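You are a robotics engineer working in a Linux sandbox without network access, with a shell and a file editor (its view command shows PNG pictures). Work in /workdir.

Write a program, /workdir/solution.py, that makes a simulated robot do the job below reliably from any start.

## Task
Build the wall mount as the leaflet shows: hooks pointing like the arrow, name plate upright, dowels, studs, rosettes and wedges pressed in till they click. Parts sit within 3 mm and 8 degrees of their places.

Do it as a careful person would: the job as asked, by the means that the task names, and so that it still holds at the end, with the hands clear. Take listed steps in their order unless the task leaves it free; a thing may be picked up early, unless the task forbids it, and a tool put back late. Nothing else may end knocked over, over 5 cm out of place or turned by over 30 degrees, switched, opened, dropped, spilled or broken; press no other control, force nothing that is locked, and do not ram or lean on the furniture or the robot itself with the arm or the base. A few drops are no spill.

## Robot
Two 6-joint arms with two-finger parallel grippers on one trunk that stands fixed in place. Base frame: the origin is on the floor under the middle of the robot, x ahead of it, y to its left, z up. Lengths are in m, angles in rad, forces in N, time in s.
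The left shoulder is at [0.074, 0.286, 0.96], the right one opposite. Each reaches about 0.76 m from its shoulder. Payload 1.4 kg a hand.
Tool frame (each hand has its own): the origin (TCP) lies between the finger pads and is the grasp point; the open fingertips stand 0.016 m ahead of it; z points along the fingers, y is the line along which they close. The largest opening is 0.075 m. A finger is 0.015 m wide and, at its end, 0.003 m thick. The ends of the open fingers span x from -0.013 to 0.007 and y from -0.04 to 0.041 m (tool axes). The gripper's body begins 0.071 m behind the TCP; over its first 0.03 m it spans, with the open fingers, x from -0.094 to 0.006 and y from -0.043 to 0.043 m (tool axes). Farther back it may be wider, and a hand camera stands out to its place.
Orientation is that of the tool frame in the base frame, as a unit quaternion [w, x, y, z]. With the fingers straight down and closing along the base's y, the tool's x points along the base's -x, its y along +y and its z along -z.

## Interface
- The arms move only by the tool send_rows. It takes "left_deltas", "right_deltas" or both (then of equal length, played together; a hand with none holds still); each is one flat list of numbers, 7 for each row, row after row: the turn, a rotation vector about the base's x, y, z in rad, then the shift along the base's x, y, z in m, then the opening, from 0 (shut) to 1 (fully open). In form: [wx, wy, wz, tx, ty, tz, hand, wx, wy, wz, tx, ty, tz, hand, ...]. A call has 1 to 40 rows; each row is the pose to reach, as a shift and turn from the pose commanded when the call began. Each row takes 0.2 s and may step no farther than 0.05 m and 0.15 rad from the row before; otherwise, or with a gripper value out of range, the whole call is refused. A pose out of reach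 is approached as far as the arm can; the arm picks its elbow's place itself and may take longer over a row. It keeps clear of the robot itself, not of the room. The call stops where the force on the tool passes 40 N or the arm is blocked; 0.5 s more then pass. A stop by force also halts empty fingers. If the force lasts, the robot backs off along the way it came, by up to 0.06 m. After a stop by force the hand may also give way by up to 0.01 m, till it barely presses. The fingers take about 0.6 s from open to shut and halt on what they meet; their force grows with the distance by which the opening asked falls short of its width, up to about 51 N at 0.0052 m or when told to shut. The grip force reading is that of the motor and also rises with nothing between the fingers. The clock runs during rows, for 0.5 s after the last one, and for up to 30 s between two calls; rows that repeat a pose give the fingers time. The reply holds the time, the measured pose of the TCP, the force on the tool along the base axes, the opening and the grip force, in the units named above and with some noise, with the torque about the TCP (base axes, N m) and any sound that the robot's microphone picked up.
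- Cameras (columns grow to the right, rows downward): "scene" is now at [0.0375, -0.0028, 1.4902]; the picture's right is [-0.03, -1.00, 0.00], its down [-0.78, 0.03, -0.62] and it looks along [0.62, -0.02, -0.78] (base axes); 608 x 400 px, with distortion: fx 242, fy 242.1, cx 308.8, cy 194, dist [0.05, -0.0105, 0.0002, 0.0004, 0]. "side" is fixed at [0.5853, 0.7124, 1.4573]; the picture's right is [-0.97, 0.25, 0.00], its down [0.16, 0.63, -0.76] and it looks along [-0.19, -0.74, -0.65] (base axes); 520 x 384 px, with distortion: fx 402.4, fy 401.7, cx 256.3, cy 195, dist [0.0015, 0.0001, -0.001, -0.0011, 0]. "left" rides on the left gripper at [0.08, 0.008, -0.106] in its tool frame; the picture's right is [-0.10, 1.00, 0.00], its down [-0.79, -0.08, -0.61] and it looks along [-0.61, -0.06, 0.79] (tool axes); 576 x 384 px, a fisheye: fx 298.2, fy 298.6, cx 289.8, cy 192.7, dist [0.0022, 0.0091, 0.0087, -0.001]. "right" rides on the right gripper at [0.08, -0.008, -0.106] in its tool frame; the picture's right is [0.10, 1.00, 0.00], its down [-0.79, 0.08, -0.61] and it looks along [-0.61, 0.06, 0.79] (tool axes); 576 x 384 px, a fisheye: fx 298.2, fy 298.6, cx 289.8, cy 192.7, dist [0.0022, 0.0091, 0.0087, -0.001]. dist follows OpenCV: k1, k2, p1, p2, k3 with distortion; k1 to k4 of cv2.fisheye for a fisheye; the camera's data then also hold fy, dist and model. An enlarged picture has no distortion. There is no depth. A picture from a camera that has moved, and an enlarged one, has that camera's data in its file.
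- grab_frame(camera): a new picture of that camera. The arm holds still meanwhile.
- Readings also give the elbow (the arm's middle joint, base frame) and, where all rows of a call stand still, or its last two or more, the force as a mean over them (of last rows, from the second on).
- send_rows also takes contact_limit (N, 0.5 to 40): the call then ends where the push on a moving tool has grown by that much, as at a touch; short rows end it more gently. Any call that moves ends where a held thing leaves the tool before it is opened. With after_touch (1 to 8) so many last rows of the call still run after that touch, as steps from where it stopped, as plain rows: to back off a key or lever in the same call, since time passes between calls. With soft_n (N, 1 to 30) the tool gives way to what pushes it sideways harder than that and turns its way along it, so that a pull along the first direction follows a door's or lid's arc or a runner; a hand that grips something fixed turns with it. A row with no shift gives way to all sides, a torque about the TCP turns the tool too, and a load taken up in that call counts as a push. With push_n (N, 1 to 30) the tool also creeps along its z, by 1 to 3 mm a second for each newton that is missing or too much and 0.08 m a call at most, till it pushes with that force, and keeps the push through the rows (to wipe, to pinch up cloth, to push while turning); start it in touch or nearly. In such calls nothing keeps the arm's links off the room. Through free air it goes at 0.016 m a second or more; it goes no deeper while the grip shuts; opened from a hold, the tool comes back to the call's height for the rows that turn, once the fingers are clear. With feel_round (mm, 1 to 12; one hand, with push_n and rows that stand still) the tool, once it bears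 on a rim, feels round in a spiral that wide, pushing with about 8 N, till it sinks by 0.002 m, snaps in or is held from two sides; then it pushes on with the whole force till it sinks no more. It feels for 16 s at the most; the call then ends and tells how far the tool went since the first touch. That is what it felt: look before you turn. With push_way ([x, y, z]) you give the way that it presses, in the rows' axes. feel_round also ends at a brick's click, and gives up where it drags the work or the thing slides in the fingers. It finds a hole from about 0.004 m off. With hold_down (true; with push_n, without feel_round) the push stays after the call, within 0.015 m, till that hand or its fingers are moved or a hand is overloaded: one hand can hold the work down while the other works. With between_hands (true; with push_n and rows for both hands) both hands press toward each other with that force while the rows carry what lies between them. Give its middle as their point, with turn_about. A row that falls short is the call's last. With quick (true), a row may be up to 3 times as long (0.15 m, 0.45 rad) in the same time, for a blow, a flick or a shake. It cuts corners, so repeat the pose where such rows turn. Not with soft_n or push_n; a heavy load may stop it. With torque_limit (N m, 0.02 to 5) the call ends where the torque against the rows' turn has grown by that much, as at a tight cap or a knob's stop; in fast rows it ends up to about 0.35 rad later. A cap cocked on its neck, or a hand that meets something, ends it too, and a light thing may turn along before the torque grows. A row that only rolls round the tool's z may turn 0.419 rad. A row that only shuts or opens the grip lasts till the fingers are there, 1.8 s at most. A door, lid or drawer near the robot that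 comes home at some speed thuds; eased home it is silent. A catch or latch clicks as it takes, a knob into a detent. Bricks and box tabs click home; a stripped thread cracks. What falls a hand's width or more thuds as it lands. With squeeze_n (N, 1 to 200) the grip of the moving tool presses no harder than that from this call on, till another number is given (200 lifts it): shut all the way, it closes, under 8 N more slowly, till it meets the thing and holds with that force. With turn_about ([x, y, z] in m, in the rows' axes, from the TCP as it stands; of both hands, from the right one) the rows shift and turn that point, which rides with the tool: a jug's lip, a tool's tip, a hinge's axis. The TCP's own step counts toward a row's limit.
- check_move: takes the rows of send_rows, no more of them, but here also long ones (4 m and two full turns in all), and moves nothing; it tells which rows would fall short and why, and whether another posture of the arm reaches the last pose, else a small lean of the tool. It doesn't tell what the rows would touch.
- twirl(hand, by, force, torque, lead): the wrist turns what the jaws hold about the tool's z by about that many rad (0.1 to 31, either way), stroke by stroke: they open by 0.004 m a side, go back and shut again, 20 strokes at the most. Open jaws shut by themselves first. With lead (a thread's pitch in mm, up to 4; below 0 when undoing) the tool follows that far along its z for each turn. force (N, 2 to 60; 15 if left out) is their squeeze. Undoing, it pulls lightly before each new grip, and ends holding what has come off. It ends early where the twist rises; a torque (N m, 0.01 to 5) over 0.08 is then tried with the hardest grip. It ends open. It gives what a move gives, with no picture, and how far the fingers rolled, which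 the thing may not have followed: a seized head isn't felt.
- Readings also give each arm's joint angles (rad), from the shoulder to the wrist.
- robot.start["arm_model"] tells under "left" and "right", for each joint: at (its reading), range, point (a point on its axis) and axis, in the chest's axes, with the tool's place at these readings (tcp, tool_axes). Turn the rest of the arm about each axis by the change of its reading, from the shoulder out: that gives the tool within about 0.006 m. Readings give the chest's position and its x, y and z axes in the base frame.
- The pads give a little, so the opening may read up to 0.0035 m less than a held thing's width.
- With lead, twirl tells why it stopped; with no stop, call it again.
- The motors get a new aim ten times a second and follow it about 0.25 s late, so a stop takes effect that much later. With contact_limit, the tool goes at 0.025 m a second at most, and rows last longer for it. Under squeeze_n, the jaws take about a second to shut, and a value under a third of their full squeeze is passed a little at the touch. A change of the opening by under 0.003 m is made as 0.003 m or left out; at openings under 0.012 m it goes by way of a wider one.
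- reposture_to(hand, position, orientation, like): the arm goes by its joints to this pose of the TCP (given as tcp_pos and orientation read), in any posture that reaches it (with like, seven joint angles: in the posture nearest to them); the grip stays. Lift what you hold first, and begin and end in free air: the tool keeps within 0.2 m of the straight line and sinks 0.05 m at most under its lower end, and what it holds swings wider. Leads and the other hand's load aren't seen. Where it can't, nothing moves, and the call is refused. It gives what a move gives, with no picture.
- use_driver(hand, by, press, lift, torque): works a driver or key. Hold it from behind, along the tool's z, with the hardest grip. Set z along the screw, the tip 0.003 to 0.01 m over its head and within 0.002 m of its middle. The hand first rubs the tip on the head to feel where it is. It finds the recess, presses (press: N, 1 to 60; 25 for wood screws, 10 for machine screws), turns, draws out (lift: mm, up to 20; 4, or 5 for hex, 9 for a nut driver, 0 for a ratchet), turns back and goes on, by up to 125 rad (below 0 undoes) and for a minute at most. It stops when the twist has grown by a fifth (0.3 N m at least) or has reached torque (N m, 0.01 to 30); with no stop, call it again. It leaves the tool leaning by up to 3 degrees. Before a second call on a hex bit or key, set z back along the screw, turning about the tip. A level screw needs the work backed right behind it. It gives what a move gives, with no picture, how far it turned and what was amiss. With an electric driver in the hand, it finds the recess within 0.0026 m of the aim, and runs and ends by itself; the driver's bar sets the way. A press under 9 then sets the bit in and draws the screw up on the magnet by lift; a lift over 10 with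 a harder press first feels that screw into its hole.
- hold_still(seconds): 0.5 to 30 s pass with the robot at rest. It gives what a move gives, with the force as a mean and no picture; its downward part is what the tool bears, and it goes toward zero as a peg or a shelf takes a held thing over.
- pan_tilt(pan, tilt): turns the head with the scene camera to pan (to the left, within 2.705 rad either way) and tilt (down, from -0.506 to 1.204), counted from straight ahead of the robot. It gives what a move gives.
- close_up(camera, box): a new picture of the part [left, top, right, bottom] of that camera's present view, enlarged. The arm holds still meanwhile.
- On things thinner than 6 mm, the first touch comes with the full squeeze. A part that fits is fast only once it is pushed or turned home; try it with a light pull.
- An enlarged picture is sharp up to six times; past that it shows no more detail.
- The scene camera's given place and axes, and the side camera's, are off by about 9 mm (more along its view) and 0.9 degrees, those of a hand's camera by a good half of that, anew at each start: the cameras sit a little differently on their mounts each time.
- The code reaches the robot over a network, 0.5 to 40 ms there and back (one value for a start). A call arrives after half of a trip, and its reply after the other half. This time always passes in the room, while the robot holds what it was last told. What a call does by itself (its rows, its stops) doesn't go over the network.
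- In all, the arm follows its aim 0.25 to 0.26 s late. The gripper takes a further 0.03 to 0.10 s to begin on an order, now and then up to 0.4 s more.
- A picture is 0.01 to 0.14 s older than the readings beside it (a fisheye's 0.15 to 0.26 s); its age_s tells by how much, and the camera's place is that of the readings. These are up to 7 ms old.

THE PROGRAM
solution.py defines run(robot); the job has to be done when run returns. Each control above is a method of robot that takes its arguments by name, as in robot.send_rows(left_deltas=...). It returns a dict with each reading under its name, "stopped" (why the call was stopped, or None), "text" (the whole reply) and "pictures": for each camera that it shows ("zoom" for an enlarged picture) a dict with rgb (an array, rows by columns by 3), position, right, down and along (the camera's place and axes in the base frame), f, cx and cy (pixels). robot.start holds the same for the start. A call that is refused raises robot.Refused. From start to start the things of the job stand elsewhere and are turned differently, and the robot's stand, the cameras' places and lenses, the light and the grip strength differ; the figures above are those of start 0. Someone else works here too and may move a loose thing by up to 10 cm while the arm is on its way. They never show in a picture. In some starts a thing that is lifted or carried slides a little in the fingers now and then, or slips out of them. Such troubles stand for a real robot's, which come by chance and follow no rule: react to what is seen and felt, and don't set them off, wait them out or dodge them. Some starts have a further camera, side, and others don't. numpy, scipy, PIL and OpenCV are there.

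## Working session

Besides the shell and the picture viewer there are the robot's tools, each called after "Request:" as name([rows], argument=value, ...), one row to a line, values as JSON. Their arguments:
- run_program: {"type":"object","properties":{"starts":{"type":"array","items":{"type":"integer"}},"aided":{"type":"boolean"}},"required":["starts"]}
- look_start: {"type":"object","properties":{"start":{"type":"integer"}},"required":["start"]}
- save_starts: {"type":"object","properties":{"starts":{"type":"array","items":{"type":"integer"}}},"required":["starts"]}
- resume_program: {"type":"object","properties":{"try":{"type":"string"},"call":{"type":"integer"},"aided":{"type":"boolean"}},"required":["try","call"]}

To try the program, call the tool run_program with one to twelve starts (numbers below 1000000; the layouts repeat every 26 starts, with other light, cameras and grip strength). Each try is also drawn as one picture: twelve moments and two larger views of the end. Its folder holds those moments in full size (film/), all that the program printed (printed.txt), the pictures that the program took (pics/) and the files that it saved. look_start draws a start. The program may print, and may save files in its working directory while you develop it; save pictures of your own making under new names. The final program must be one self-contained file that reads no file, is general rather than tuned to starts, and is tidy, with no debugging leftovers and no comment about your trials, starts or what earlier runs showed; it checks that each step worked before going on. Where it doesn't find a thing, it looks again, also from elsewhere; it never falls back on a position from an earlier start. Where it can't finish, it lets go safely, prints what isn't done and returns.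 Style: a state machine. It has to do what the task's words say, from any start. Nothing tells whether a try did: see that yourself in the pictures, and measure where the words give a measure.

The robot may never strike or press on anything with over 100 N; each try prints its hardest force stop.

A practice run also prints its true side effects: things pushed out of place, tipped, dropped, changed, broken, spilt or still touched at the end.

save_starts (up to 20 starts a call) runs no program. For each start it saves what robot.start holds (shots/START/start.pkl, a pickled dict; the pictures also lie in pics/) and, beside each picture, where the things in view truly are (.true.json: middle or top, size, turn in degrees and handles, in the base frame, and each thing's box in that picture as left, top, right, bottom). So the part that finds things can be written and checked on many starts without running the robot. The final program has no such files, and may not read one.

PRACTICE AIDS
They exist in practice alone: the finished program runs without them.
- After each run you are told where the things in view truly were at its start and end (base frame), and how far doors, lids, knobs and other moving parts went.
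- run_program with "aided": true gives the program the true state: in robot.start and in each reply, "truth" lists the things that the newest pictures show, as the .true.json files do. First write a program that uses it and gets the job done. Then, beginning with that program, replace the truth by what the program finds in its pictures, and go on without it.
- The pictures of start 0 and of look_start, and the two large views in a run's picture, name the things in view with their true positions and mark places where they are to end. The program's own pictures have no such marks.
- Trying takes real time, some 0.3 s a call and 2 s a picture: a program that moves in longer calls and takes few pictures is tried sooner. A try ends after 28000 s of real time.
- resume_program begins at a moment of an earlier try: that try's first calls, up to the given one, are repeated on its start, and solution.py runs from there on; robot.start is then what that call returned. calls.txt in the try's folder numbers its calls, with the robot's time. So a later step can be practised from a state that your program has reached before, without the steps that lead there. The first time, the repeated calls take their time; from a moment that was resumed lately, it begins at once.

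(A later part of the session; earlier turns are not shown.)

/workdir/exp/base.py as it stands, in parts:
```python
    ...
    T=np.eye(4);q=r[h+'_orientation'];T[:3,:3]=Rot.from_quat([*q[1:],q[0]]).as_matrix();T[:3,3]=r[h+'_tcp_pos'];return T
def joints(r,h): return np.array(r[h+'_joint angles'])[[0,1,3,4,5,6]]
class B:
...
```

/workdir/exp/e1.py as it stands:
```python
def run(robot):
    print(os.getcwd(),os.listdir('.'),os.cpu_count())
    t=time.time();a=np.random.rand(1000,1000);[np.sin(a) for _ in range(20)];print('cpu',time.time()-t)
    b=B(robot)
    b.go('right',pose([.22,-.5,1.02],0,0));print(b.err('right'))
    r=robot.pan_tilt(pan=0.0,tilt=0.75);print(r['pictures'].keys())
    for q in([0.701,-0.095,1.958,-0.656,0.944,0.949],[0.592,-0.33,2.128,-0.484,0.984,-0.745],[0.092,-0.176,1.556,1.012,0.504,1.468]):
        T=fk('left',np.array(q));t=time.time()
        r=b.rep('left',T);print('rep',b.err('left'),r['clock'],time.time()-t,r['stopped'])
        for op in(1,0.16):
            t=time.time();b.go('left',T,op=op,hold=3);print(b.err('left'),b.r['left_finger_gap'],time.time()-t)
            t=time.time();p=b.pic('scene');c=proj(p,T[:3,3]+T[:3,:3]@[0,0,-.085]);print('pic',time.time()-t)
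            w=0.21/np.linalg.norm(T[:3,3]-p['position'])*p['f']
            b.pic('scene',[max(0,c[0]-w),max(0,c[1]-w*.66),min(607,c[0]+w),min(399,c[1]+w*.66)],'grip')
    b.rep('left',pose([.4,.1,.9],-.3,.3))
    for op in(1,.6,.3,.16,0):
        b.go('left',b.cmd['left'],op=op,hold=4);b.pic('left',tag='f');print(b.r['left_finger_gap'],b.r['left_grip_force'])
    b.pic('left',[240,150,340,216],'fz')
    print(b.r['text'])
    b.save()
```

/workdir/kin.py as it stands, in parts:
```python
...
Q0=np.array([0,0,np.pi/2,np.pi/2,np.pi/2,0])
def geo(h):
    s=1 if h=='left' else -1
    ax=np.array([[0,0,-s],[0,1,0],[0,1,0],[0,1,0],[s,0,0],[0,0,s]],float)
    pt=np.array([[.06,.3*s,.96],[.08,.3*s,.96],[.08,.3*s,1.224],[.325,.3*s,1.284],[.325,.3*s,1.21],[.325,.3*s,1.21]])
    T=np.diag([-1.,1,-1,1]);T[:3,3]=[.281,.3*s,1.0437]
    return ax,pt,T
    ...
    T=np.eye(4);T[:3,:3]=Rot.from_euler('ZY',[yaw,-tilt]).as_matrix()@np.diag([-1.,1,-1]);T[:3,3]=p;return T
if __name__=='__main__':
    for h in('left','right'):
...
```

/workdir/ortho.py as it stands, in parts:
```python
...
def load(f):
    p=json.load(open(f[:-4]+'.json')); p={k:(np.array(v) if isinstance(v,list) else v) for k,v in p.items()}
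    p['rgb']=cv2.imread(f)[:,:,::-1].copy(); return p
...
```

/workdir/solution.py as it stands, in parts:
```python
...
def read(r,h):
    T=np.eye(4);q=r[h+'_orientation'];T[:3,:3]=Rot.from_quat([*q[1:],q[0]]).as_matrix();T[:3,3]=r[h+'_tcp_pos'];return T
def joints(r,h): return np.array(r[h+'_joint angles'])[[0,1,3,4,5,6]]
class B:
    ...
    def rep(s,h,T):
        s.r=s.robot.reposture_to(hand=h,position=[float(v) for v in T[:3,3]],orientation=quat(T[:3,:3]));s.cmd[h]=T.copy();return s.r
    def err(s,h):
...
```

```bash
cd /workdir; mkdir -p src
cat > build.py <<'E'
import glob,sys
def text(): return '\n\n'.join(open(f).read().rstrip('\n')+'\n' for f in sorted(glob.glob('/workdir/src/*.py')))
if __name__=='__main__':
    t=text()
    for f in sys.argv[1:]: t+='\n\n'+open(f).read()
    open('/workdir/solution.py','w').write(t)
E
cat > lib.py <<'E'
import glob as _g
for _f in sorted(_g.glob('/workdir/src/*.py')): exec(compile(open(_f).read(),_f,'exec'))
import pickle,json,glob,time,sys
np.set_printoptions(precision=4,suppress=True,linewidth=200)
def loadpic(f):
    p=json.load(open(f[:-4]+'.json')); p={k:(np.array(v) if isinstance(v,list) else v) for k,v in p.items()}
    p['rgb']=cv2.imread(f)[:,:,::-1].copy(); return p
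def overlay(view,items,scale=2,others=(),gamma=0.8):
    im=cv2.resize((255*(view.rgb/255.)**gamma).astype('u1'),None,fx=scale,fy=scale,interpolation=cv2.INTER_CUBIC)
    for k,(s,T) in enumerate(items):
        o=outline(view,s,T,[x for j,x in enumerate(items) if j!=k]+list(others))
        for u in view.project(o.points):
            cv2.circle(im,(int((u[0]+.5)*scale*16-8),int((u[1]+.5)*scale*16-8)),12,(255,0,0) if k==0 else (0,255,0),-1,cv2.LINE_AA,4)
    return im
def show(ims,out='v/a.png',cols=2):
    h=max(i.shape[0] for i in ims);w=max(i.shape[1] for i in ims);M=np.zeros((h*((len(ims)+cols-1)//cols),w*cols,3),'u1')
    for k,i in enumerate(ims): M[(k//cols)*h:(k//cols)*h+i.shape[0],(k%cols)*w:(k%cols)*w+i.shape[1]]=i if i.ndim==3 else i[...,None]
    cv2.imwrite('/workdir/'+out,M[:,:,::-1])
E
cat > src/00_head.py <<'E'
"""Builds the wall mount of the leaflet with two arms."""
import itertools
from collections import namedtuple

import cv2
import numpy as np
from scipy.optimize import least_squares
from scipy.spatial import ConvexHull, cKDTree
from scipy.spatial.transform import Rotation

MM = 0.001
DEG = np.pi / 180
EX, EY, EZ = np.eye(3)
HANDS = ("left", "right")
E
cat > src/10_poses.py <<'E'
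# ---------------------------------------------------------------- poses

def unit(v):
    v = np.asarray(v, float)
    return v / np.maximum(np.linalg.norm(v, axis=-1, keepdims=True), 1e-12)


def rotation(vector):
    return cv2.Rodrigues(np.asarray(vector, float))[0]


def rotation_vector(R):
    return Rotation.from_matrix(R[:3, :3]).as_rotvec()


def pose(position=(0, 0, 0), R=None):
    T = np.eye(4)
    T[:3, 3] = position
    if R is not None:
        T[:3, :3] = R
    return T


def flat_pose(x, y, z, yaw=0.0):
    return pose((x, y, z), rotation(EZ * yaw))


def inverse(T):
    return pose(-T[:3, :3].T @ T[:3, 3], T[:3, :3].T)


def apply(T, points):
    return np.asarray(points) @ T[:3, :3].T + T[:3, 3]


def shifted(T, by):
    return pose(T[:3, 3] + by, T[:3, :3])


def nudged(T, step, pivot=None):
    """T after a shift step[:3] and a turn step[3:] about the pivot (its own origin if left out)."""
    R = rotation(step[3:])
    pivot = T[:3, 3] if pivot is None else pivot
    return pose(pivot + R @ (T[:3, 3] - pivot) + step[:3], R @ T[:3, :3])


def difference(A, B):
    """The shift and turn that lead from pose B to pose A."""
    return np.r_[A[:3, 3] - B[:3, 3], rotation_vector(A[:3, :3] @ B[:3, :3].T)]


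def between(A, B, share):
    return nudged(A, difference(B, A) * share)


def tool_pose(position, yaw=0.0, tilt=0.0):
    """Fingers down with the camera on the robot's side, then leaning forward by tilt and turned by yaw."""
    return pose(position, rotation(EZ * yaw) @ rotation(-EY * tilt) @ np.diag([-1.0, 1, -1]))


def yaw_of(T):
    return np.arctan2(T[1, 0], T[0, 0])


def wrapped(angle):
    return (angle + np.pi) % (2 * np.pi) - np.pi
E
cat > src/20_shapes.py <<'E'
# ---------------------------------------------------------------- shapes

class Solid:
    """A convex piece, for lines of sight and for collisions."""

    def __init__(self, corners):
        hull = ConvexHull(corners)
        self.corners = np.asarray(corners)[hull.vertices]
        self.planes = np.unique(hull.equations.round(6), axis=0)
        self.centre = (self.corners.min(0) + self.corners.max(0)) / 2
        self.radius = np.linalg.norm(self.corners - self.centre, axis=1).max()

    def hides(self, eye, points, grow):
        """Which of the points lie behind this piece, seen from the eye."""
        rays = points - eye
        share = np.clip(rays @ (self.centre - eye) / (rays * rays).sum(1), 0, 1)
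        near = np.linalg.norm(eye + share[:, None] * rays - self.centre, axis=1) < self.radius + 2 * max(grow, 0)
        hidden = np.zeros(len(points), bool)
        if near.any():
            outside = self.planes[:, :3] @ eye + self.planes[:, 3] - grow
            rate = rays[near] @ self.planes[:, :3].T
            cut = -outside / np.where(np.abs(rate) < 1e-12, 1e-12, rate)
            enter = np.where(rate < 0, cut, 0).max(1, initial=0)
            leave = np.where(rate >= 0, cut, 1).min(1, initial=1)
            hidden[near] = enter < leave
        return hidden


class Shape:
    """A rigid thing: convex pieces, sample points on its edges, and rings of its turned surfaces.

    An edge sample holds its place, its direction, the normals of the two faces that meet there,
    whether it shows only as a contour, and whether the first face is known to be the brighter.
    """

    def __init__(self, spacing):
        self.spacing = spacing
        self.solids = []
        self.edges = np.zeros((0, 14))
        self.rings = np.zeros((0, 4))

    def add_edge(self, a, b, first, second, smooth=False, bright=0):
        count = max(1, round(np.linalg.norm(b - a) / self.spacing + 0.01))
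        points = a + (np.arange(count)[:, None] + 0.5) / count * (b - a)
        rest = np.r_[unit(b - a), first, second, smooth, bright]
        self.edges = np.vstack([self.edges, np.c_[points, np.tile(rest, (count, 1))]])

    def add_circle(self, centre, radius, first, second, bright=0, T=np.eye(4)):
        """A circular edge; the faces' normals are given as (radial, axial)."""
        count = max(12, round(2 * np.pi * radius / self.spacing))
        angle = np.arange(count) * 2 * np.pi / count
        radial = np.c_[np.cos(angle), np.sin(angle), np.zeros(count)]
        ways = [np.cross(EZ, radial), radial * first[0] + EZ * first[1], radial * second[0] + EZ * second[1]]
        self.edges = np.vstack([self.edges, np.column_stack(
            [apply(T, centre + radial * radius), *[w @ T[:3, :3].T for w in ways],
             np.zeros(count), np.full(count, bright)])])

    def add_hole(self, x, y, z, diameter):
        self.add_circle(np.array([x, y, z]), diameter / 2, (0, 1), (-1, 0), bright=1)

    def add_rim(self, corners, z, bright=1):
        """The border of a recess or a mark in a top face; corners run anticlockwise."""
        corners = np.c_[corners, np.full(len(corners), z)]
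        for a, b in zip(corners, np.roll(corners, -1, 0)):
            self.add_edge(a, b, EZ, np.cross(EZ, unit(b - a)), bright=bright)

    def add_prism(self, corners, low, high, T=np.eye(4), pieces=None, top_only=False, bright=0):
        """An anticlockwise polygon raised from low to high; pieces lists its convex parts' corners."""
        corners = np.asarray(corners, float)
        top, foot = (apply(T, np.c_[corners, np.full(len(corners), z)]) for z in (high, low))
        up = T[:3, 2]
        sides = np.cross(unit(np.roll(top, -1, 0) - top), up)
        for i, side in enumerate(sides):
            j = (i + 1) % len(corners)
            self.add_edge(top[i], top[j], up, side, bright=bright)
            if not top_only:
                self.add_edge(foot[i], foot[j], -up, side)
                self.add_edge(foot[j], top[j], side, sides[j], smooth=side @ sides[j] > 0.8)
        for piece in pieces or [range(len(corners))]:
            self.solids.append(Solid(np.vstack([top[list(piece)], foot[list(piece)]])))

    def add_turned(self, profile):
        """A convex turned piece about z; the profile is (radius, z) from the foot up."""
        profile = np.asarray(profile, float)
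        steps = np.diff(profile, axis=0)
        normals = np.vstack([(0, -1), unit(np.c_[steps[:, 1], -steps[:, 0]]), (0, 1)])
        for (radius, z), below, above in zip(profile, normals, normals[1:]):
            if below @ above < 0.9:
                self.add_circle(EZ * z, radius, above, below)
        for start, step, normal in zip(profile, steps, normals[1:]):
            count = max(1, round(np.linalg.norm(step) / self.spacing))
            places = start + (np.arange(count)[:, None] + 0.5) / count * step
            self.rings = np.vstack([self.rings, np.c_[places, np.tile(normal, (count, 1))]])
        angle = np.arange(16) * np.pi / 8
        self.solids.append(Solid([(r * np.cos(a), r * np.sin(a), z) for r, z in profile for a in angle]))

    def hides(self, eye, points, grow):
        hidden = np.zeros(len(points), bool)
        for solid in self.solids:
            hidden |= solid.hides(eye, points, grow)
        return hidden

    def seen_from(self, eye):
        """The edges and contours that face the eye: places, outward directions, contour flags, brightness hints."""
        points, along, first, second = (self.edges[:, k:k + 3] for k in (0, 3, 6, 9))
        rays = unit(eye - points)
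        a, b = (first * rays).sum(1), (second * rays).sum(1)
        contour = a * b < 0
        shown = contour | ((self.edges[:, 12] == 0) & (a > 0) & (b > 0))
        out = unit(np.cross(along, rays))
        away = np.where((contour & (self.edges[:, 13] == 0))[:, None], first + second, second - first * 1e-3)
        away = np.where(self.edges[:, 13:] != 0, second - (second * rays).sum(1, keepdims=True) * rays, away)
        out *= np.where((out * away).sum(1) < 0, -1, 1)[:, None]
        found = [np.c_[points, out, contour, self.edges[:, 13]][shown]]
        radius, z, radial, axial = self.rings.T
        cosine = (radial * radius + axial * (z - eye[2])) / (radial * np.hypot(eye[0], eye[1]) + 1e-12)
        has = np.abs(cosine) < 1
        for side in (-1, 1):
            angle = np.arctan2(eye[1], eye[0]) + side * np.arccos(cosine[has])
            way = np.c_[np.cos(angle), np.sin(angle), np.zeros(len(angle))]
            found.append(np.c_[way * radius[has, None] + EZ * z[has, None],
                               way * radial[has, None] + EZ * axial[has, None],
                               np.ones(len(angle)), np.zeros(len(angle))])
        found = np.vstack(found)
        return found[~self.hides(eye, found[:, :3], -0.15 * MM)]


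def rectangle(x, y, length, width):
    return np.array([(-1, -1), (1, -1), (1, 1), (-1, 1)]) * (length / 2, width / 2) + (x, y)
E
cat > src/30_views.py <<'E'
# ---------------------------------------------------------------- pictures

Outline = namedtuple("Outline", "points out contour bright")


class View:
    """A picture with its lens; self.pose is the camera's pose in whichever frame the caller works in."""

    def __init__(self, picture):
        self.rgb = picture["rgb"]
        self.size = np.array(self.rgb.shape[1::-1])
        self.focal = np.array([picture["f"], picture.get("fy", picture["f"])])
        self.middle = np.array([picture["cx"], picture["cy"]]) - 0.5
        self.fisheye = picture.get("model") == "fisheye"
        self.bend = np.asarray(picture.get("dist", np.zeros(5)), float)
        axes = np.column_stack([picture[k] for k in ("right", "down", "along")])
        self.told = pose(picture["position"], Rotation.from_matrix(axes).as_matrix())
        self.pose = self.told.copy()
        self.blurs = {}

    @property
    def eye(self):
        return self.pose[:3, 3]

    def project(self, points, camera=None):
        camera = self.pose if camera is None else camera
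        v = (np.asarray(points) - camera[:3, 3]) @ camera[:3, :3]
        k = self.bend
        if self.fisheye:
            off = np.maximum(np.hypot(v[..., 0], v[..., 1]), 1e-12)
            angle = np.minimum(np.arctan2(off, v[..., 2]), 1.5)
            s = angle * angle
            flat = v[..., :2] * (angle * (1 + s * (k[0] + s * (k[1] + s * (k[2] + s * k[3])))) / off)[..., None]
        else:
            flat = v[..., :2] / np.maximum(v[..., 2:], 1e-4)
            if k.any():
                s = np.minimum((flat * flat).sum(-1, keepdims=True), 3)
                flat = flat * (1 + s * (k[0] + s * k[1]))
        return flat * self.focal + self.middle

    def holds(self, pixels, border=3):
        return ((pixels > border) & (pixels < self.size - 1 - border)).all(-1)

    def blurred(self, sigma):
        if sigma not in self.blurs:
            self.blurs[sigma] = cv2.GaussianBlur(self.rgb.astype(np.float32), (0, 0), sigma)
        return self.blurs[sigma]


def sample(image, pixels):
    """The image at the given pixel places, interpolated."""
    flat = np.asarray(pixels, np.float32).reshape(-1, 2)
    padded = np.vstack([flat, np.zeros((-len(flat) % 256 + 256, 2), np.float32)]).reshape(-1, 256, 2)
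    values = cv2.remap(image, padded, None, cv2.INTER_LINEAR, borderMode=cv2.BORDER_REPLICATE)
    return values.reshape((-1,) + image.shape[2:])[:len(flat)].reshape(np.shape(pixels)[:-1] + image.shape[2:])


def outline(view, shape, T, others=(), grow=0.5 * MM):
    """The edges of a shape at pose T that the view shows past the other (shape, pose) pairs."""
    seen = shape.seen_from(apply(inverse(T), view.eye))
    points, out = apply(T, seen[:, :3]), seen[:, 3:6] @ T[:3, :3].T
    keep = view.holds(view.project(points))
    for other, place in others:
        back = inverse(place)
        keep[keep] = ~other.hides(apply(back, view.eye), apply(back, points[keep]), grow)
    return Outline(points[keep], out[keep], seen[keep, 6] > 0, seen[keep, 7])


class EdgeMatch:
    """For each point of an outline, the steps in the picture that lie across it within some pixels."""

    def __init__(self, view, line, reach):
        self.view, self.line = view, line
        self.pixels = view.project(line.points)
        rays = unit(line.points - view.eye)
        along = unit(view.project(line.points + np.cross(rays, line.out) * 1e-4) - self.pixels)
        across = np.c_[-along[:, 1], along[:, 0]]
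        outward = view.project(line.points + line.out * 1e-4) - self.pixels
        self.across = across * np.where((across * outward).sum(1) < 0, -1, 1)[:, None]
        stride = max(1, round(reach / 8))
        count = int(np.ceil(reach / stride)) + 2
        offsets = np.arange(-count, count + 1) * stride
        places = (self.pixels[:, None, None] + self.across[:, None, None] * offsets[:, None, None]
                  + along[:, None, None] * np.array([-1.0, 0, 1])[:, None] * stride)
        colours = sample(view.blurred(0.6 * stride), places).mean(2)
        slope = colours[:, 2:] - colours[:, :-2]
        size = np.linalg.norm(slope, axis=2)
        before, here, after = size[:, :-2], size[:, 1:-1], size[:, 2:]
        peak = (here > before) & (here >= after)
        peak &= line.bright[:, None] * slope[:, 1:-1, :2].sum(2) <= 0
        self.places = offsets[2:-2] + stride * np.where(
            peak, 0.5 * (before - after) / np.minimum(before - 2 * here + after, -1e-6), 0)
        contrast = here / (np.linalg.norm(colours[:, 2:-2], axis=2) + 30)
        self.strength = np.where(peak, contrast ** 2 / (contrast ** 2 + 0.07 ** 2), 0)

    def offsets(self, pixels):
        return ((pixels - self.pixels) * self.across).sum(1)

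    def nearest(self, offsets, spread):
        """The best step for each point that now lies at these offsets, and how much it counts."""
        weight = self.strength / (1 + ((self.places - offsets[:, None]) / spread) ** 2) ** 2
        rows, best = np.arange(len(weight)), weight.argmax(1)
        return self.places[rows, best], weight[rows, best]


def fit_edges(matches, locate, prior, spreads, start=None):
    """Finds the parameters for which locate(match, parameters) puts the outlines on their steps.

    prior holds the parameters' standard deviations. Returns them, their information and each point's support.
    """
    x = np.zeros(len(prior)) if start is None else start.copy()
    base = [m.offsets(locate(m, x)) for m in matches]
    slopes = np.vstack([np.column_stack([(m.offsets(locate(m, x + step)) - b) / 1e-5
                                         for step in np.eye(len(x)) * 1e-5]) for m, b in zip(matches, base)])
    for spread in spreads:
        offsets = [m.offsets(locate(m, x)) for m in matches]
        aims, weights = map(np.concatenate, zip(*[m.nearest(o, spread) for m, o in zip(matches, offsets)]))
        information = slopes.T @ (slopes * weights[:, None]) / spread ** 2
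        pull = slopes.T @ (weights * (aims - np.concatenate(offsets))) / spread ** 2
        x = x + np.linalg.solve(information + np.diag(prior ** -2.0), pull - x / prior ** 2)
    return x, information, weights


def locate_camera(views, shape, others=(), reaches=(8, 3), shift=0.02, turn=0.1):
    """Corrects the common pose of some views by a shape that stands at the origin."""
    start = views[0].pose
    prior = np.repeat([shift, turn], 3)
    x = np.zeros(6)
    for reach in reaches:
        matches = [EdgeMatch(v, outline(v, shape, np.eye(4), others, 1.5 * MM), reach) for v in views]
        x, information, weights = fit_edges(
            matches, lambda m, step: m.view.project(m.line.points, nudged(start, step)), prior,
            np.geomspace(reach * 0.8, max(0.9, reach / 4), 6), x)
        for view in views:
            view.pose = nudged(start, x)
    return information, weights
E
cat > exp/ba.py <<'E'
from lib import *
P0=dict(bh=.02,bx=.095,by=.15,bt=.19,dx=.079,dy=.075,dd=.013,ry=.135,rd=.013,sy=.031,sd=.007,a0=.053,a1=.0845,aw=.021,
 m0=-.2,m1=.12,my=.42,fh=.012,fx0=.0136,fx1=-.115,fy0=.377,fy1=.312,fl=.042,fw=.038,il=.026,iw=.021,
 rhx=-.158,rhy=.154,rhs=.036,rhh=.012,rhd=.0135,shx=-.158,shy=.09,shs=.024,shh=.018,shd=.0075,
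 kx=-.04,kl=.242,kw=.032,ky=-.312,kh=.014,kd=.0135,kp=.07,wy=-.378,wl=.242,ww=.032,wh=.016,
 cx=.102,cl=.08,cw=.01,ch=.01,tx=-.02,ty=.245,tl=.186,tw=.04,th=.014,tdx=.079,tdd=.014,tsx=.043,tsl=.032,tsw=.021)
def mk(P):
    g=type('P',(),P);s=Shape(.004)
    s.add_prism([(-g.bx,-g.by),(0,-g.bt),(g.bx,-g.by),(g.bx,g.by),(0,g.bt),(-g.bx,g.by)],0,g.bh,top_only=True,bright=1)
    s.add_rim([(g.a0,-g.aw),(g.a1,0),(g.a0,g.aw)],g.bh)
    s.add_prism(rectangle((g.m0+g.m1)/2,0,g.m1-g.m0,2*g.my),-.011,0,top_only=True)
    def block(x,y,l,w,h): s.add_prism(rectangle(x,y,l,w),0,h,top_only=True,bright=1)
    for a in(-1,1):
        for b in(-1,1): s.add_hole(a*g.dx,b*g.dy,g.bh,g.dd)
        s.add_hole(0,a*g.ry,g.bh,g.rd);s.add_hole(0,a*g.sy,g.bh,g.sd)
        block(g.rhx,a*g.rhy,g.rhs,g.rhs,g.rhh);s.add_hole(g.rhx,a*g.rhy,g.rhh,g.rhd)
        block(g.shx,a*g.shy,g.shs,g.shs,g.shh);s.add_hole(g.shx,a*g.shy,g.shh,g.shd)
        block(a*g.cx,0,g.cw,g.cl,g.ch)
        s.add_prism(rectangle(g.tx,a*g.ty,g.tl,g.tw),0,g.th,top_only=True)
        for b in(-1,1):
            s.add_hole(g.tx+b*g.tdx,a*g.ty,g.th,g.tdd);s.add_rim(rectangle(g.tx+b*g.tsx,a*g.ty,g.tsl,g.tsw),g.th,0)
    for x in(g.fx0,g.fx1):
        for y in(g.fy0,g.fy1): block(x,y,g.fl,g.fw,g.fh);s.add_rim(rectangle(x,y,g.il,g.iw),g.fh)
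    block(g.kx,g.ky,g.kl,g.kw,g.kh);block(g.kx,g.wy,g.wl,g.ww,g.wh)
    for k in range(4): s.add_hole(g.kx+(k-1.5)*g.kp,g.ky,g.kh,g.kd)
    return s
def grip(gap):
    s=Shape(1)
    for a in(-1,1):
        s.solids.append(Solid([(x,a*(gap/2+y),z) for x,z,t in[(.007,.016,.003),(-.008,.016,.003),(.008,-.06,.024),(-.07,-.05,.024),(.007,-.07,.024)] for y in(0,t)]))
    s.solids.append(Solid([(x,y,z) for x in(-.094,.008) for y in(-.064,.064) for z in(-.058,-.1)]))
    return s
def readp(r,h):
    q=r[h+'_orientation'];return pose(r[h+'_tcp_pos'],Rotation.from_quat([*q[1:],q[0]]).as_matrix())
def coarse(v,S,others,sig=(.012,.05),n=6):
    rng=np.random.default_rng(0)
    X=np.stack(np.meshgrid(np.arange(-.195,.12,.008),np.arange(-.415,.42,.008)),-1).reshape(-1,2);X=np.c_[X,np.full(len(X),.0005)]
    lab=np.where(S.hides(v.eye,X,0),1.,-1.);X[lab>0]+=0
    k=v.holds(v.project(X),15)&(np.abs(np.abs(X[:,1])-.245)>.025)
    for o,T in others: k&=~o.hides(apply(inverse(T),v.eye),apply(inverse(T),X),.006)
    X=X[k];lab=lab[k];lab=np.where(lab>0,1/(lab>0).sum(),-1/(lab<0).sum())
    im=v.blurred(1.5);F=np.tanh(((im[...,0]-im[...,2])/(im[...,0]+im[...,2]+20)+.12)*8);F=cv2.GaussianBlur(F,(0,0),2)
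    s=np.repeat(sig,3);mu=np.zeros(6);sd=s.copy();C=np.diag(sd**2)
    for it in range(n):
        c=rng.multivariate_normal(mu,C,150);sc=np.array([sample(F,v.project(X,nudged(v.pose,x)))@lab-.01*((x/s)**2).sum() for x in c])
        e=c[np.argsort(-sc)[:20]];C=.7*np.cov(e.T)+.3*C*.5;mu=e.mean(0)
    v.pose=nudged(v.pose,mu);return sc.max()
if __name__=='__main__':
  S=mk(P0);out=[];ims=[]
  for run,c in(('006_start11',(.538,-.052)),('006_start19',(.538,-.002))):
    B=inverse(pose((*c,.751)))
    for i,l in enumerate(pickle.load(open(f'runs/{run}/log.pkl','rb'))):
        if l['tag'] not in('cal','small'): continue
        v=View(l['pic']);v.pose=B@v.told;h=l['cam'];G=grip(l['r'][h+'_finger_gap']);ct=inverse(v.told)@readp(l['r'],h)
        t=time.time();sc=coarse(v,S,[(G,v.pose@ct)],n=8)
        I,w=locate_camera([v],S,[(G,v.pose@ct)],(8,4,3))
        d=difference(v.pose,B@v.told)
        if i%4==0: print(i,h,round(sc,2),len(w),w.mean().round(2),(d[:3]*1000).round(1),(d[3:]/DEG).round(2),round(time.time()-t,2))
        out.append(dict(run=run,i=i,l=l,pose=v.pose,q=w.mean(),ct=ct,B=B))
        if i in(10,50) and len(ims)<2: ims.append(overlay(v,[(S,np.eye(4))],1.6,[(G,v.pose@ct)]))
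  pickle.dump(out,open('/tmp/cal.pkl','wb'));show(ims)
E
export OMP_NUM_THREADS=1; PYTHONPATH=. python3 exp/ba.py
```

```text
Traceback (most recent call last):
  File "/workdir/exp/ba.py", line 1, in <module>
    from lib import *
  File "/workdir/lib.py", line 2, in <module>
    for _f in sorted(_g.glob('/workdir/src/*.py')): exec(compile(open(_f).read(),_f,'exec'))
                                                    ~~~~^^^^^^^^^^^^^^^^^^^^^^^^^^^^^^^^^^^^
  File "/workdir/src/00_head.py", line 5, in <module>
    import cv2
ModuleNotFoundError: No module named 'cv2'
```

View /workdir/v/a.png

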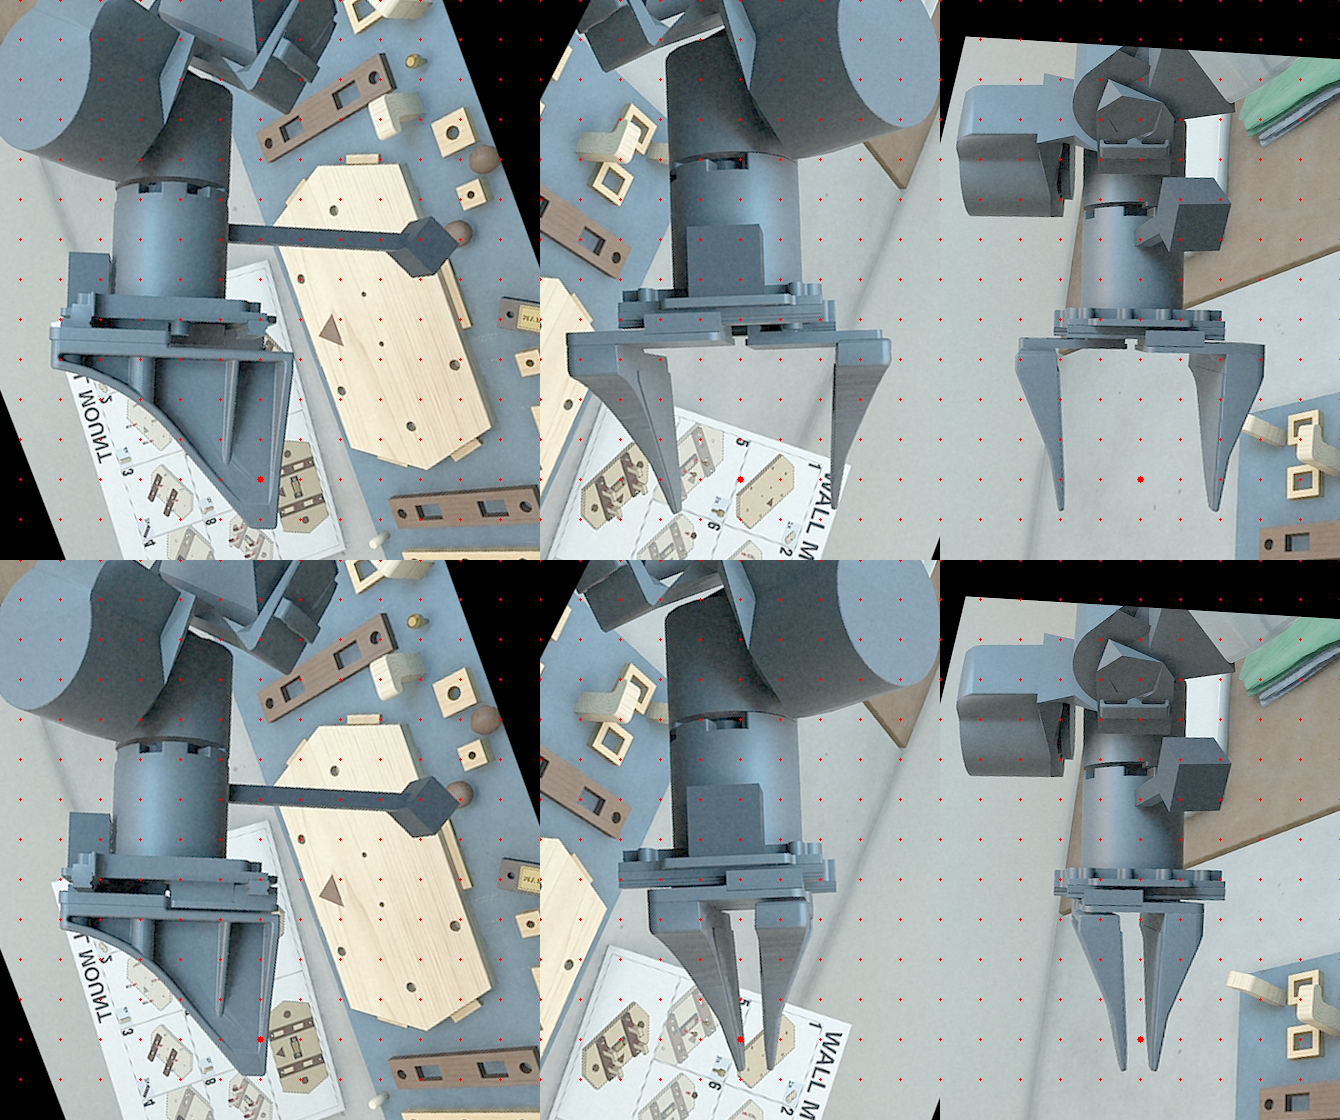

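```bash
cd /workdir; echo $PYTHONPATH; cat > py <<'E'
#!/bin/bash
cd /workdir; OMP_NUM_THREADS=1 OPENBLAS_NUM_THREADS=1 PYTHONPATH=/workdir:/workdir/exp:$PYTHONPATH exec python3 "$@"
E
chmod +x py; ./py exp/ba.py
```

```text
4 left 1.34 1043 0.6 [ 6.5 -3.3  3.1] [ 0.07 -4.01 -0.76] 0.22
8 left 1.14 1319 0.6 [3.4 7.  1.9] [ 1.62 -3.7  -0.89] 0.33
12 left 1.25 841 0.51 [-8.4  6.2 -8.3] [ 1.51 -3.66 -2.02] 0.28
16 left 1.28 588 0.45 [-13.7   1.6  -6.8] [ 2.25 -2.52 -0.84] 0.21
20 left 1.16 395 0.39 [-15.6 -11.6  -7.5] [ 4.04 -2.09 -1.13] 0.18
24 left 1.41 768 0.6 [-19.7  -2.4  -4.4] [ 1.03 -3.31 -1.74] 0.24
28 left 1.43 873 0.6 [-3.1  3.2 -2.3] [ 1.13 -3.42 -0.91] 0.3
32 left 1.44 880 0.59 [-2.9  3.9 -2.6] [ 1.16 -3.33 -0.83] 0.29
36 left 1.45 874 0.6 [-2.1  3.6 -1.7] [ 1.11 -3.48 -0.75] 0.3
40 left 1.46 883 0.58 [-2.3  4.9 -2.3] [ 1.13 -3.38 -0.73] 0.29
48 right 1.1 1127 0.55 [ 2.6 -5.6  5.8] [-0.39 -0.53  0.39] 0.31
52 right 1.05 1515 0.6 [-1.9 -6.1  3.8] [-0.36 -0.67  0.25] 0.39
56 right 1.21 906 0.59 [-5.7 -4.4  5. ] [-0.44 -0.54  0.36] 0.29
60 right 1.28 214 0.52 [-6.5  2.   2.1] [-0.83 -0.31  0.16] 0.15
64 right 1.3 692 0.53 [-8.2  2.   3.3] [-0.79 -0.68  0.45] 0.21
68 right 0.96 832 0.57 [-1.4 -6.2  4.8] [-0.64 -0.45  0.22] 0.29
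72 right 0.96 826 0.57 [-1.4 -6.3  4.6] [-0.67 -0.43  0.2 ] 0.29
76 right 0.97 825 0.58 [-1.4 -6.5  4.5] [-0.62 -0.48  0.19] 0.29
80 right 0.96 824 0.56 [-1.7 -4.9  4.6] [-0.64 -0.48  0.4 ] 0.22
4 left 1.17 955 0.57 [-8.1  8.5 -4.7] [2.79 2.01 4.01] 0.3
8 left 1.11 1339 0.51 [-12.2  -2.8  -5.4] [0.44 2.31 4.41] 0.41
12 left 1.32 746 0.57 [-2.  -9.6 -5.1] [2.39 0.52 3.65] 0.23
16 left 1.08 690 0.45 [  2.1  -7.1 -10.5] [0.44 0.19 4.45] 0.23
20 left 1.09 515 0.43 [  7.5  -7.7 -10.6] [ 1.56 -0.21  4.71] 0.14
24 left 1.52 711 0.51 [ 5.  -6.2 -9.4] [2.48 0.36 3.97] 0.19
28 left 1.3 725 0.6 [-5.2 -5.9 -5.2] [0.84 1.08 4.28] 0.2
32 left 1.31 726 0.6 [-4.1 -5.1 -6.8] [0.96 1.2  4.44] 0.2
36 left 1.31 735 0.59 [-4.4 -4.9 -5.7] [0.86 1.11 4.42] 0.2
40 left 1.33 706 0.6 [-4.2 -4.1 -5.8] [0.88 1.14 4.54] 0.33
48 right 1.19 1276 0.56 [-6.5 -2.6  6.7] [-0.29  3.01 -2.38] 0.36
52 right 1.12 1647 0.63 [-6.7  2.7  7.9] [-0.26  2.33 -2.57] 0.37
56 right 1.3 895 0.58 [0.3 5.6 9.6] [-1.29  1.83 -2.53] 0.27
60 right 1.49 128 0.58 [ 7.2 13.6  1.5] [-0.96  1.88 -2.96] 0.13
64 right 1.21 563 0.46 [9.1 2.7 6.3] [ 0.14  2.76 -2.04] 0.21
68 right 1.0 895 0.6 [-4.7  0.1  8.7] [-1.33  2.   -2.69] 0.21
72 right 0.99 894 0.59 [-5.   0.8  8.1] [-1.36  2.02 -2.63] 0.21
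76 right 1.01 897 0.59 [-4.6 -0.4  8.7] [-1.33  2.01 -2.72] 0.22
80 right 0.99 882 0.59 [-5.2  1.2  9. ] [-1.31  1.99 -2.52] 0.19
```

```bash
cd /workdir; cat > exp/ba2.py <<'E'
from ba import *
D=pickle.load(open('/tmp/cal.pkl','rb'))
D=[d for d in D if d['l']['tag']=='cal' or d['i']%8==0]
V=[]
for d in D:
    v=View(d['l']['pic']);v.pose=d['pose'];V.append(([v],[(grip(.075),v.pose@d['ct'])]))
P=dict(P0);S=mk(P)
for run,c in(('006_start11',(.538,-.052)),('006_start19',(.538,-.002))):
    vs=[View(l['pic']) for l in pickle.load(open(f'runs/{run}/log.pkl','rb')) if l['tag']=='sz']
    for v in vs: v.pose=inverse(pose((*c,.751)))@v.told
    coarse(vs[1],S,[],(.005,.015))
    for v in vs: v.pose=vs[1].pose
    I,w=locate_camera(vs,S,[],(16,8,4));print(w.mean(),difference(vs[0].pose,inverse(pose((*c,.751)))@vs[0].told));V+=[(vs,[])]*4
keys=[k for k in P if k not in('ty',)]
for it,reach in enumerate((5,4,3,3,2,2)):
    S=mk(P);base=S.edges[:,:3];dS=[]
    for k in keys:
        e=mk({**P,k:P[k]+1e-7}).edges[:,:3];dS.append((e-base)/1e-7)
    dS=np.stack(dS,-1);tree=cKDTree(base)
    H=np.zeros((len(keys)+1,)*2);g=np.zeros(len(keys)+1);Q=[];E=[]
    for vs,oth in V:
        I,w=locate_camera(vs,S,oth,(reach,));Q.append(w.mean())
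        if w.mean()<.45 or len(w)<400: continue
        J=[];r=[];W=[]
        for v in vs:
            m=EdgeMatch(v,outline(v,S,np.eye(4),oth,.002),reach);X=m.line.points;idx=tree.query(X)[1]
            a,w=m.nearest(np.zeros(len(X)),max(.7,reach/3))
            Jx=np.stack([m.offsets(v.project(X+e*1e-6))/1e-6 for e in np.eye(3)],1)
            Jc=np.stack([m.offsets(v.project(X,nudged(v.pose,e*1e-6)))/1e-6 for e in np.eye(6)],1)
            J.append(np.c_[Jc,np.einsum('ni,nik->nk',Jx,dS[idx]),m.line.bright*1000]);r.append(a);W.append(w)
        J=np.vstack(J);r=np.concatenate(r);W=np.concatenate(W);A=J.T@(J*W[:,None]);b=J.T@(W*r);E.append(np.sqrt((W*r*r).sum()/W.sum()))
        K=np.linalg.solve(A[:6,:6],A[:6,6:]);H+=A[6:,6:]-A[6:,:6]@K;g+=b[6:]-K.T@b[:6]
    x=np.linalg.solve(H+np.eye(len(g))*1e4,g)
    for k,dx in zip(keys,x): P[k]+=dx*1.3
    print(it,np.mean(Q),np.mean(E),len(E),'bias px',x[-1]*1000)
print({k:round(float(v)*1000,2) for k,v in P.items()})
pickle.dump(P,open('/tmp/P.pkl','wb'))
E
./py exp/ba2.py
```

```text
0.6238209830827198 [-0.0162 -0.0015  0.002  -0.0013 -0.0148 -0.0095]
0.5733697963032005 [ 0.01    0.0007 -0.0192  0.0077 -0.0144 -0.0127]
0 0.6289334680579113 0.5484959571106783 99 bias px 0.31842936164881247
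1 0.7001230391055765 0.35672620817128176 99 bias px 0.2969713508999732
2 0.708773295585192 0.29841388641856675 99 bias px 0.27867357754177363
3 0.7062273903851926 0.30324904550707515 99 bias px 0.2792821028817903
4 0.7073537747181954 0.26627746268619223 99 bias px 0.25013922620953377
5 0.7102309407260866 0.2636866916482576 99 bias px 0.2502148321287177
{'bh': 19.3, 'bx': 94.71, 'by': 149.73, 'bt': 189.66, 'dx': 79.01, 'dy': 75.01, 'dd': 12.63, 'ry': 135.01, 'rd': 12.65, 'sy': 30.99, 'sd': 6.55, 'a0': 51.87, 'a1': 84.64, 'aw': 23.01, 'm0': -200.03, 'm1': 119.93, 'my': 419.93, 'fh': 12.31, 'fx0': 15.07, 'fx1': -114.93, 'fy0': 379.97, 'fy1': 314.98, 'fl': 41.49, 'fw': 36.52, 'il': 26.45, 'iw': 21.49, 'rhx': -157.95, 'rhy': 154.98, 'rhs': 35.46, 'rhh': 13.3, 'rhd': 14.21, 'shx': -157.96, 'shy': 90.0, 'shs': 23.53, 'shh': 20.3, 'shd': 8.06, 'kx': -39.97, 'kl': 239.57, 'kw': 29.69, 'ky': -311.97, 'kh': 14.48, 'kd': 13.86, 'kp': 69.98, 'wy': -377.89, 'wl': 234.41, 'ww': 35.14, 'wh': 14.32, 'cx': 100.66, 'cl': 79.21, 'cw': 9.01, 'ch': 7.97, 'tx': -19.88, 'ty': 245.0, 'tl': 185.76, 'tw': 39.86, 'th': 14.06, 'tdx': 79.04, 'tdd': 13.42, 'tsx': 41.01, 'tsl': 32.28, 'tsw': 19.89}
```

```bash
cd /workdir; python3 - <<'E'
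s=open('src/30_views.py').read()
s=s.replace("self.blurs[sigma] = cv2.GaussianBlur(self.rgb.astype(np.float32), (0, 0), sigma)","self.blurs[sigma] = cv2.GaussianBlur((self.rgb.astype(np.float32) / 255) ** 2.2, (0, 0), sigma)")
s=s.replace('''    def blurred(self, sigma):
''','''    def blurred(self, sigma):
        """The picture in linear light, smoothed."""
''')
s=s.replace("contrast = here / (np.linalg.norm(colours[:, 2:-2], axis=2) + 30)","contrast = here / (np.linalg.norm(colours[:, 2:-2], axis=2) + 0.02)")
s=s.replace("contrast ** 2 + 0.07 ** 2","contrast ** 2 + 0.15 ** 2")
open('src/30_views.py','w').write(s)
s=open('exp/ba.py').read()
s=s.replace("im=v.blurred(1.5);","im=v.blurred(1.5)**(1/2.2)*255;")
open('exp/ba.py','w').write(s)
s=open('exp/ba2.py').read()
s=s.replace("P=dict(P0);","P=pickle.load(open('/tmp/P.pkl','rb'));").replace("(5,4,3,3,2,2)","(3,2,2,2)")
open('exp/ba2.py','w').write(s)
E
./py exp/ba2.py
cat > exp/armfit.py <<'E'
from ba import *
import kin
D=pickle.load(open('/tmp/cal.pkl','rb'));S=mk(pickle.load(open('/tmp/P.pkl','rb')))
for d in D:
    v=View(d['l']['pic']);v.pose=d['pose'];I,w=locate_camera([v],S,[(grip(.075),v.pose@d['ct'])],(5,3,2));d['pose']=v.pose;d['q']=w.mean();d['n']=len(w);d['I']=I;d['told']=v.told
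    d['l']['pic']=None
pickle.dump(D,open('/tmp/cal2.pkl','wb'))
E
./py exp/armfit.py
cat > exp/armfit2.py <<'E'
from ba import *
import kin
D=pickle.load(open('/tmp/cal2.pkl','rb'))
def chain(h,q):
    ax,pt,T=kin.geo(h);M=np.eye(4);A=[];P=[]
    for i in range(6):
        A.append(M[:3,:3]@ax[i]);P.append(apply(M,pt[i]));R=rotation(ax[i]*(q[i]-kin.Q0[i]));M=M@pose(pt[i]-R@pt[i],R)
    return np.array(A),np.array(P),M@T
for run in('006_start11','006_start19'):
  for h in('left','right'):
    E=[d for d in D if d['run']==run and d['l']['cam']==h and d['q']>.6 and d['n']>450]
    for d in E:
        q=np.array(d['l']['r'][h+'_joint angles'])[[0,1,3,4,5,6]];A,P,T=chain(h,q);d['A'],d['P'],d['T'],d['qq']=A,P,T,q
        com=[((P[1]+P[2])/2,1.3,1),((P[2]+P[3])/2,1.0,2),(P[3],.5,3),(P[4],.4,4),(apply(T,[-.044,0,-.1]),.7,5)]
        d['tau']=np.array([sum(np.cross(c-P[i],-EZ*9.8*m)@A[i] for c,m,k in com if k>=i) for i in range(6)])
    for mode in('mount','joints','flex','flex-nomountrot'):
        def res(x,full=False):
            R=[]
            for d in E:
                dq=x[:6]+x[6:12]*d['tau'];M=np.eye(4)
                for i in range(6): Ri=rotation(d['A'][i]*dq[i]);M=M@pose(d['P'][i]-Ri@d['P'][i],Ri)
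                C=M@d['told']@nudged(np.eye(4),x[12:18])
                C=d['B']@pose(x[18:21])@C
                e=difference(d['pose']@d['ct'],C@d['ct']);R.append(e)
            R=np.array(R)
            if full: return R
            pr=np.r_[[.05 if mode!='mount' else 1e-6]*6,[.01 if 'flex' in mode else 1e-7]*6,[.005]*3,[.01 if mode!='mount' else .1]*3,[.005]*3]
            if mode=='flex-nomountrot': pr[12:18]=1e-6
            return np.r_[(R/np.repeat([.0005,.003],3)).ravel(),x/pr]
        x=least_squares(res,np.zeros(21),x_scale=.001).x;R=res(x,True)
        print(run,h,mode,len(E),(R[:,:3].std(0)*1000).round(2),(R[:,3:].std(0)/DEG).round(2))
        if mode=='flex':
            print('    dq',(x[:6]/DEG).round(2),'c',(x[6:12]/DEG).round(3),'mount',(x[12:15]*1000).round(1),(x[15:18]/DEG).round(2),(x[18:]*1000).round(1))
            if h=='left':print((R[-16:,:3]*1000).round(1).T)
print(np.abs(difference(d['T'],readp(d['l']['r'],h))))
E
./py exp/armfit2.py
```

```text
0.8713497562188143 [-0.0143 -0.0014  0.0034 -0.0015 -0.0121 -0.0096]
0.8447926971860851 [ 0.0118  0.001  -0.018   0.0074 -0.0118 -0.013 ]
0 0.7824608600069668 0.20406757660261596 99 bias px 0.07119742002359469
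1 0.803217948659493 0.16110221076074613 99 bias px 0.05842090094551249
2 0.806431159212126 0.1593939114901457 99 bias px 0.05863000843918696
3 0.8064470559358473 0.15944262206915913 99 bias px 0.05870467396415931
{'bh': 18.94, 'bx': 94.83, 'by': 149.84, 'bt': 189.74, 'dx': 79.02, 'dy': 75.02, 'dd': 12.65, 'ry': 135.04, 'rd': 12.66, 'sy': 31.0, 'sd': 6.63, 'a0': 51.92, 'a1': 84.55, 'aw': 22.66, 'm0': -200.09, 'm1': 119.64, 'my': 419.84, 'fh': 11.99, 'fx0': 14.99, 'fx1': -115.04, 'fy0': 380.0, 'fy1': 315.0, 'fl': 41.55, 'fw': 36.59, 'il': 26.45, 'iw': 21.47, 'rhx': -158.05, 'rhy': 154.99, 'rhs': 35.56, 'rhh': 12.99, 'rhd': 14.14, 'shx': -158.05, 'shy': 90.0, 'shs': 23.62, 'shh': 19.98, 'shd': 8.04, 'kx': -40.03, 'kl': 239.69, 'kw': 29.73, 'ky': -312.01, 'kh': 14.12, 'kd': 13.85, 'kp': 69.98, 'wy': -377.93, 'wl': 234.63, 'ww': 35.29, 'wh': 14.02, 'cx': 100.7, 'cl': 79.21, 'cw': 9.17, 'ch': 7.57, 'tx': -20.03, 'ty': 245.0, 'tl': 185.73, 'tw': 39.71, 'th': 13.98, 'tdx': 78.99, 'tdd': 13.42, 'tsx': 41.0, 'tsl': 32.85, 'tsw': 20.35}
006_start11 left mount 37 [1.04 2.39 1.22] [1.17 0.83 0.23]
006_start11 left joints 37 [0.62 0.74 0.61] [0.22 0.15 0.16]
006_start11 left flex 37 [0.58 0.75 0.57] [0.21 0.08 0.15]
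    dq [ 0.32 -0.13 -1.35 -1.93  1.77 -1.71] c [0.    0.024 0.158 0.336 0.782 0.   ] mount [ 7.4 -2.6 -2.7] [-0.44  0.34  0.11] [-10.8  -3.1  -1.4]
[[-0.  -0.6 -0.1 -0.6 -0.1 -0.1  0.1 -0.5 -0.9 -0.1  1.1  0.8  0.6  0.9  0.7  0.7]
 [-0.4 -0.8 -0.8 -0.4 -0.9 -0.4  0.1 -0.8 -1.5  0.2 -0.1  1.4  1.   1.5  1.2  1.3]
 [ 0.4  0.1  0.2  0.1  0.2 -0.3 -0.4 -0.2 -0.1 -0.2  0.8  0.2  0.4  0.2  0.  -0.6]]
006_start11 left flex-nomountrot 37 [4.05 2.54 0.68] [0.34 0.41 0.16]
006_start11 right mount 36 [0.33 0.71 0.64] [0.24 0.35 0.11]
006_start11 right joints 36 [0.44 0.71 0.59] [0.17 0.18 0.1 ]
006_start11 right flex 36 [0.45 0.7  0.47] [0.17 0.11 0.09]
    dq [ 0.1  -1.05  0.88 -0.29  0.65 -0.61] c [ 0.     0.067 -0.105  0.439  0.802  0.   ] mount [-4.8  1.8 -5.8] [-0.24  0.01  0.19] [ 0.2  1.3 -2. ]
006_start11 right flex-nomountrot 36 [2.74 1.26 0.53] [0.28 0.27 0.1 ]
006_start19 left mount 38 [1.09 1.03 1.46] [0.64 0.94 0.26]
006_start19 left joints 38 [0.67 0.7  0.69] [0.14 0.18 0.14]
006_start19 left flex 38 [0.55 0.69 0.63] [0.13 0.12 0.14]
    dq [ 0.36 -0.42 -1.43  1.78  1.76  4.09] c [ 0.     0.034  0.212  0.333  0.698 -0.   ] mount [-0.  -4.6  0.5] [-0.    0.29  0.02] [ 4.9  0.5 -4.6]
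[[-0.4 -0.4 -0.3  0.1 -0.   0.1  0.8 -0.3 -0.4 -0.   0.5  0.7  0.4  0.6  0.8  0.9]
 [-0.9 -1.  -0.8 -0.6 -0.4  0.   0.3 -0.4 -0.9 -0.2  0.4  1.2  0.6  1.1  1.4  1.2]
 [ 0.3  0.4  0.7  0.4  0.  -0.1 -1.3 -0.5 -0.1 -0.4  0.1  0.4  0.4  0.4 -0.2 -0.5]]
006_start19 left flex-nomountrot 38 [0.97 1.41 0.74] [0.15 0.16 0.13]
006_start19 right mount 35 [1.07 2.35 2.4 ] [0.95 0.99 0.13]
006_start19 right joints 35 [0.6 0.9 2. ] [0.35 0.28 0.09]
006_start19 right flex 35 [0.49 0.75 1.79] [0.33 0.25 0.09]
    dq [ 0.42 -2.49  3.68  3.05  1.32  2.43] c [ 0.     0.187 -0.748  0.695 -0.172 -0.   ] mount [  0.4   6.  -10.4] [-0.12 -0.36 -0.13] [ 11.3  -0.6 -10.4]
006_start19 right flex-nomountrot 35 [1.25 1.83 1.8 ] [0.44 0.49 0.1 ]
[0.     0.0004 0.     0.0004 0.0003 0.002 ]
```

```bash
cd /workdir
cat > /tmp/g.py <<'E'
from lib import *
L=[l for l in pickle.load(open('runs/006_start11/log.pkl','rb')) if l['tag']=='fing']
show([(255*(l['pic']['rgb']/255.)**.55).astype('u1') for l in L],cols=3)
print([l['r'][l['cam']+'_finger_gap'] for l in L],L[0]['pic']['f'])
E
./py /tmp/g.py
```

```text
[0.0749, 0.0379, 0.0, 0.0749, 0.0379, 0.0] 807.3
```

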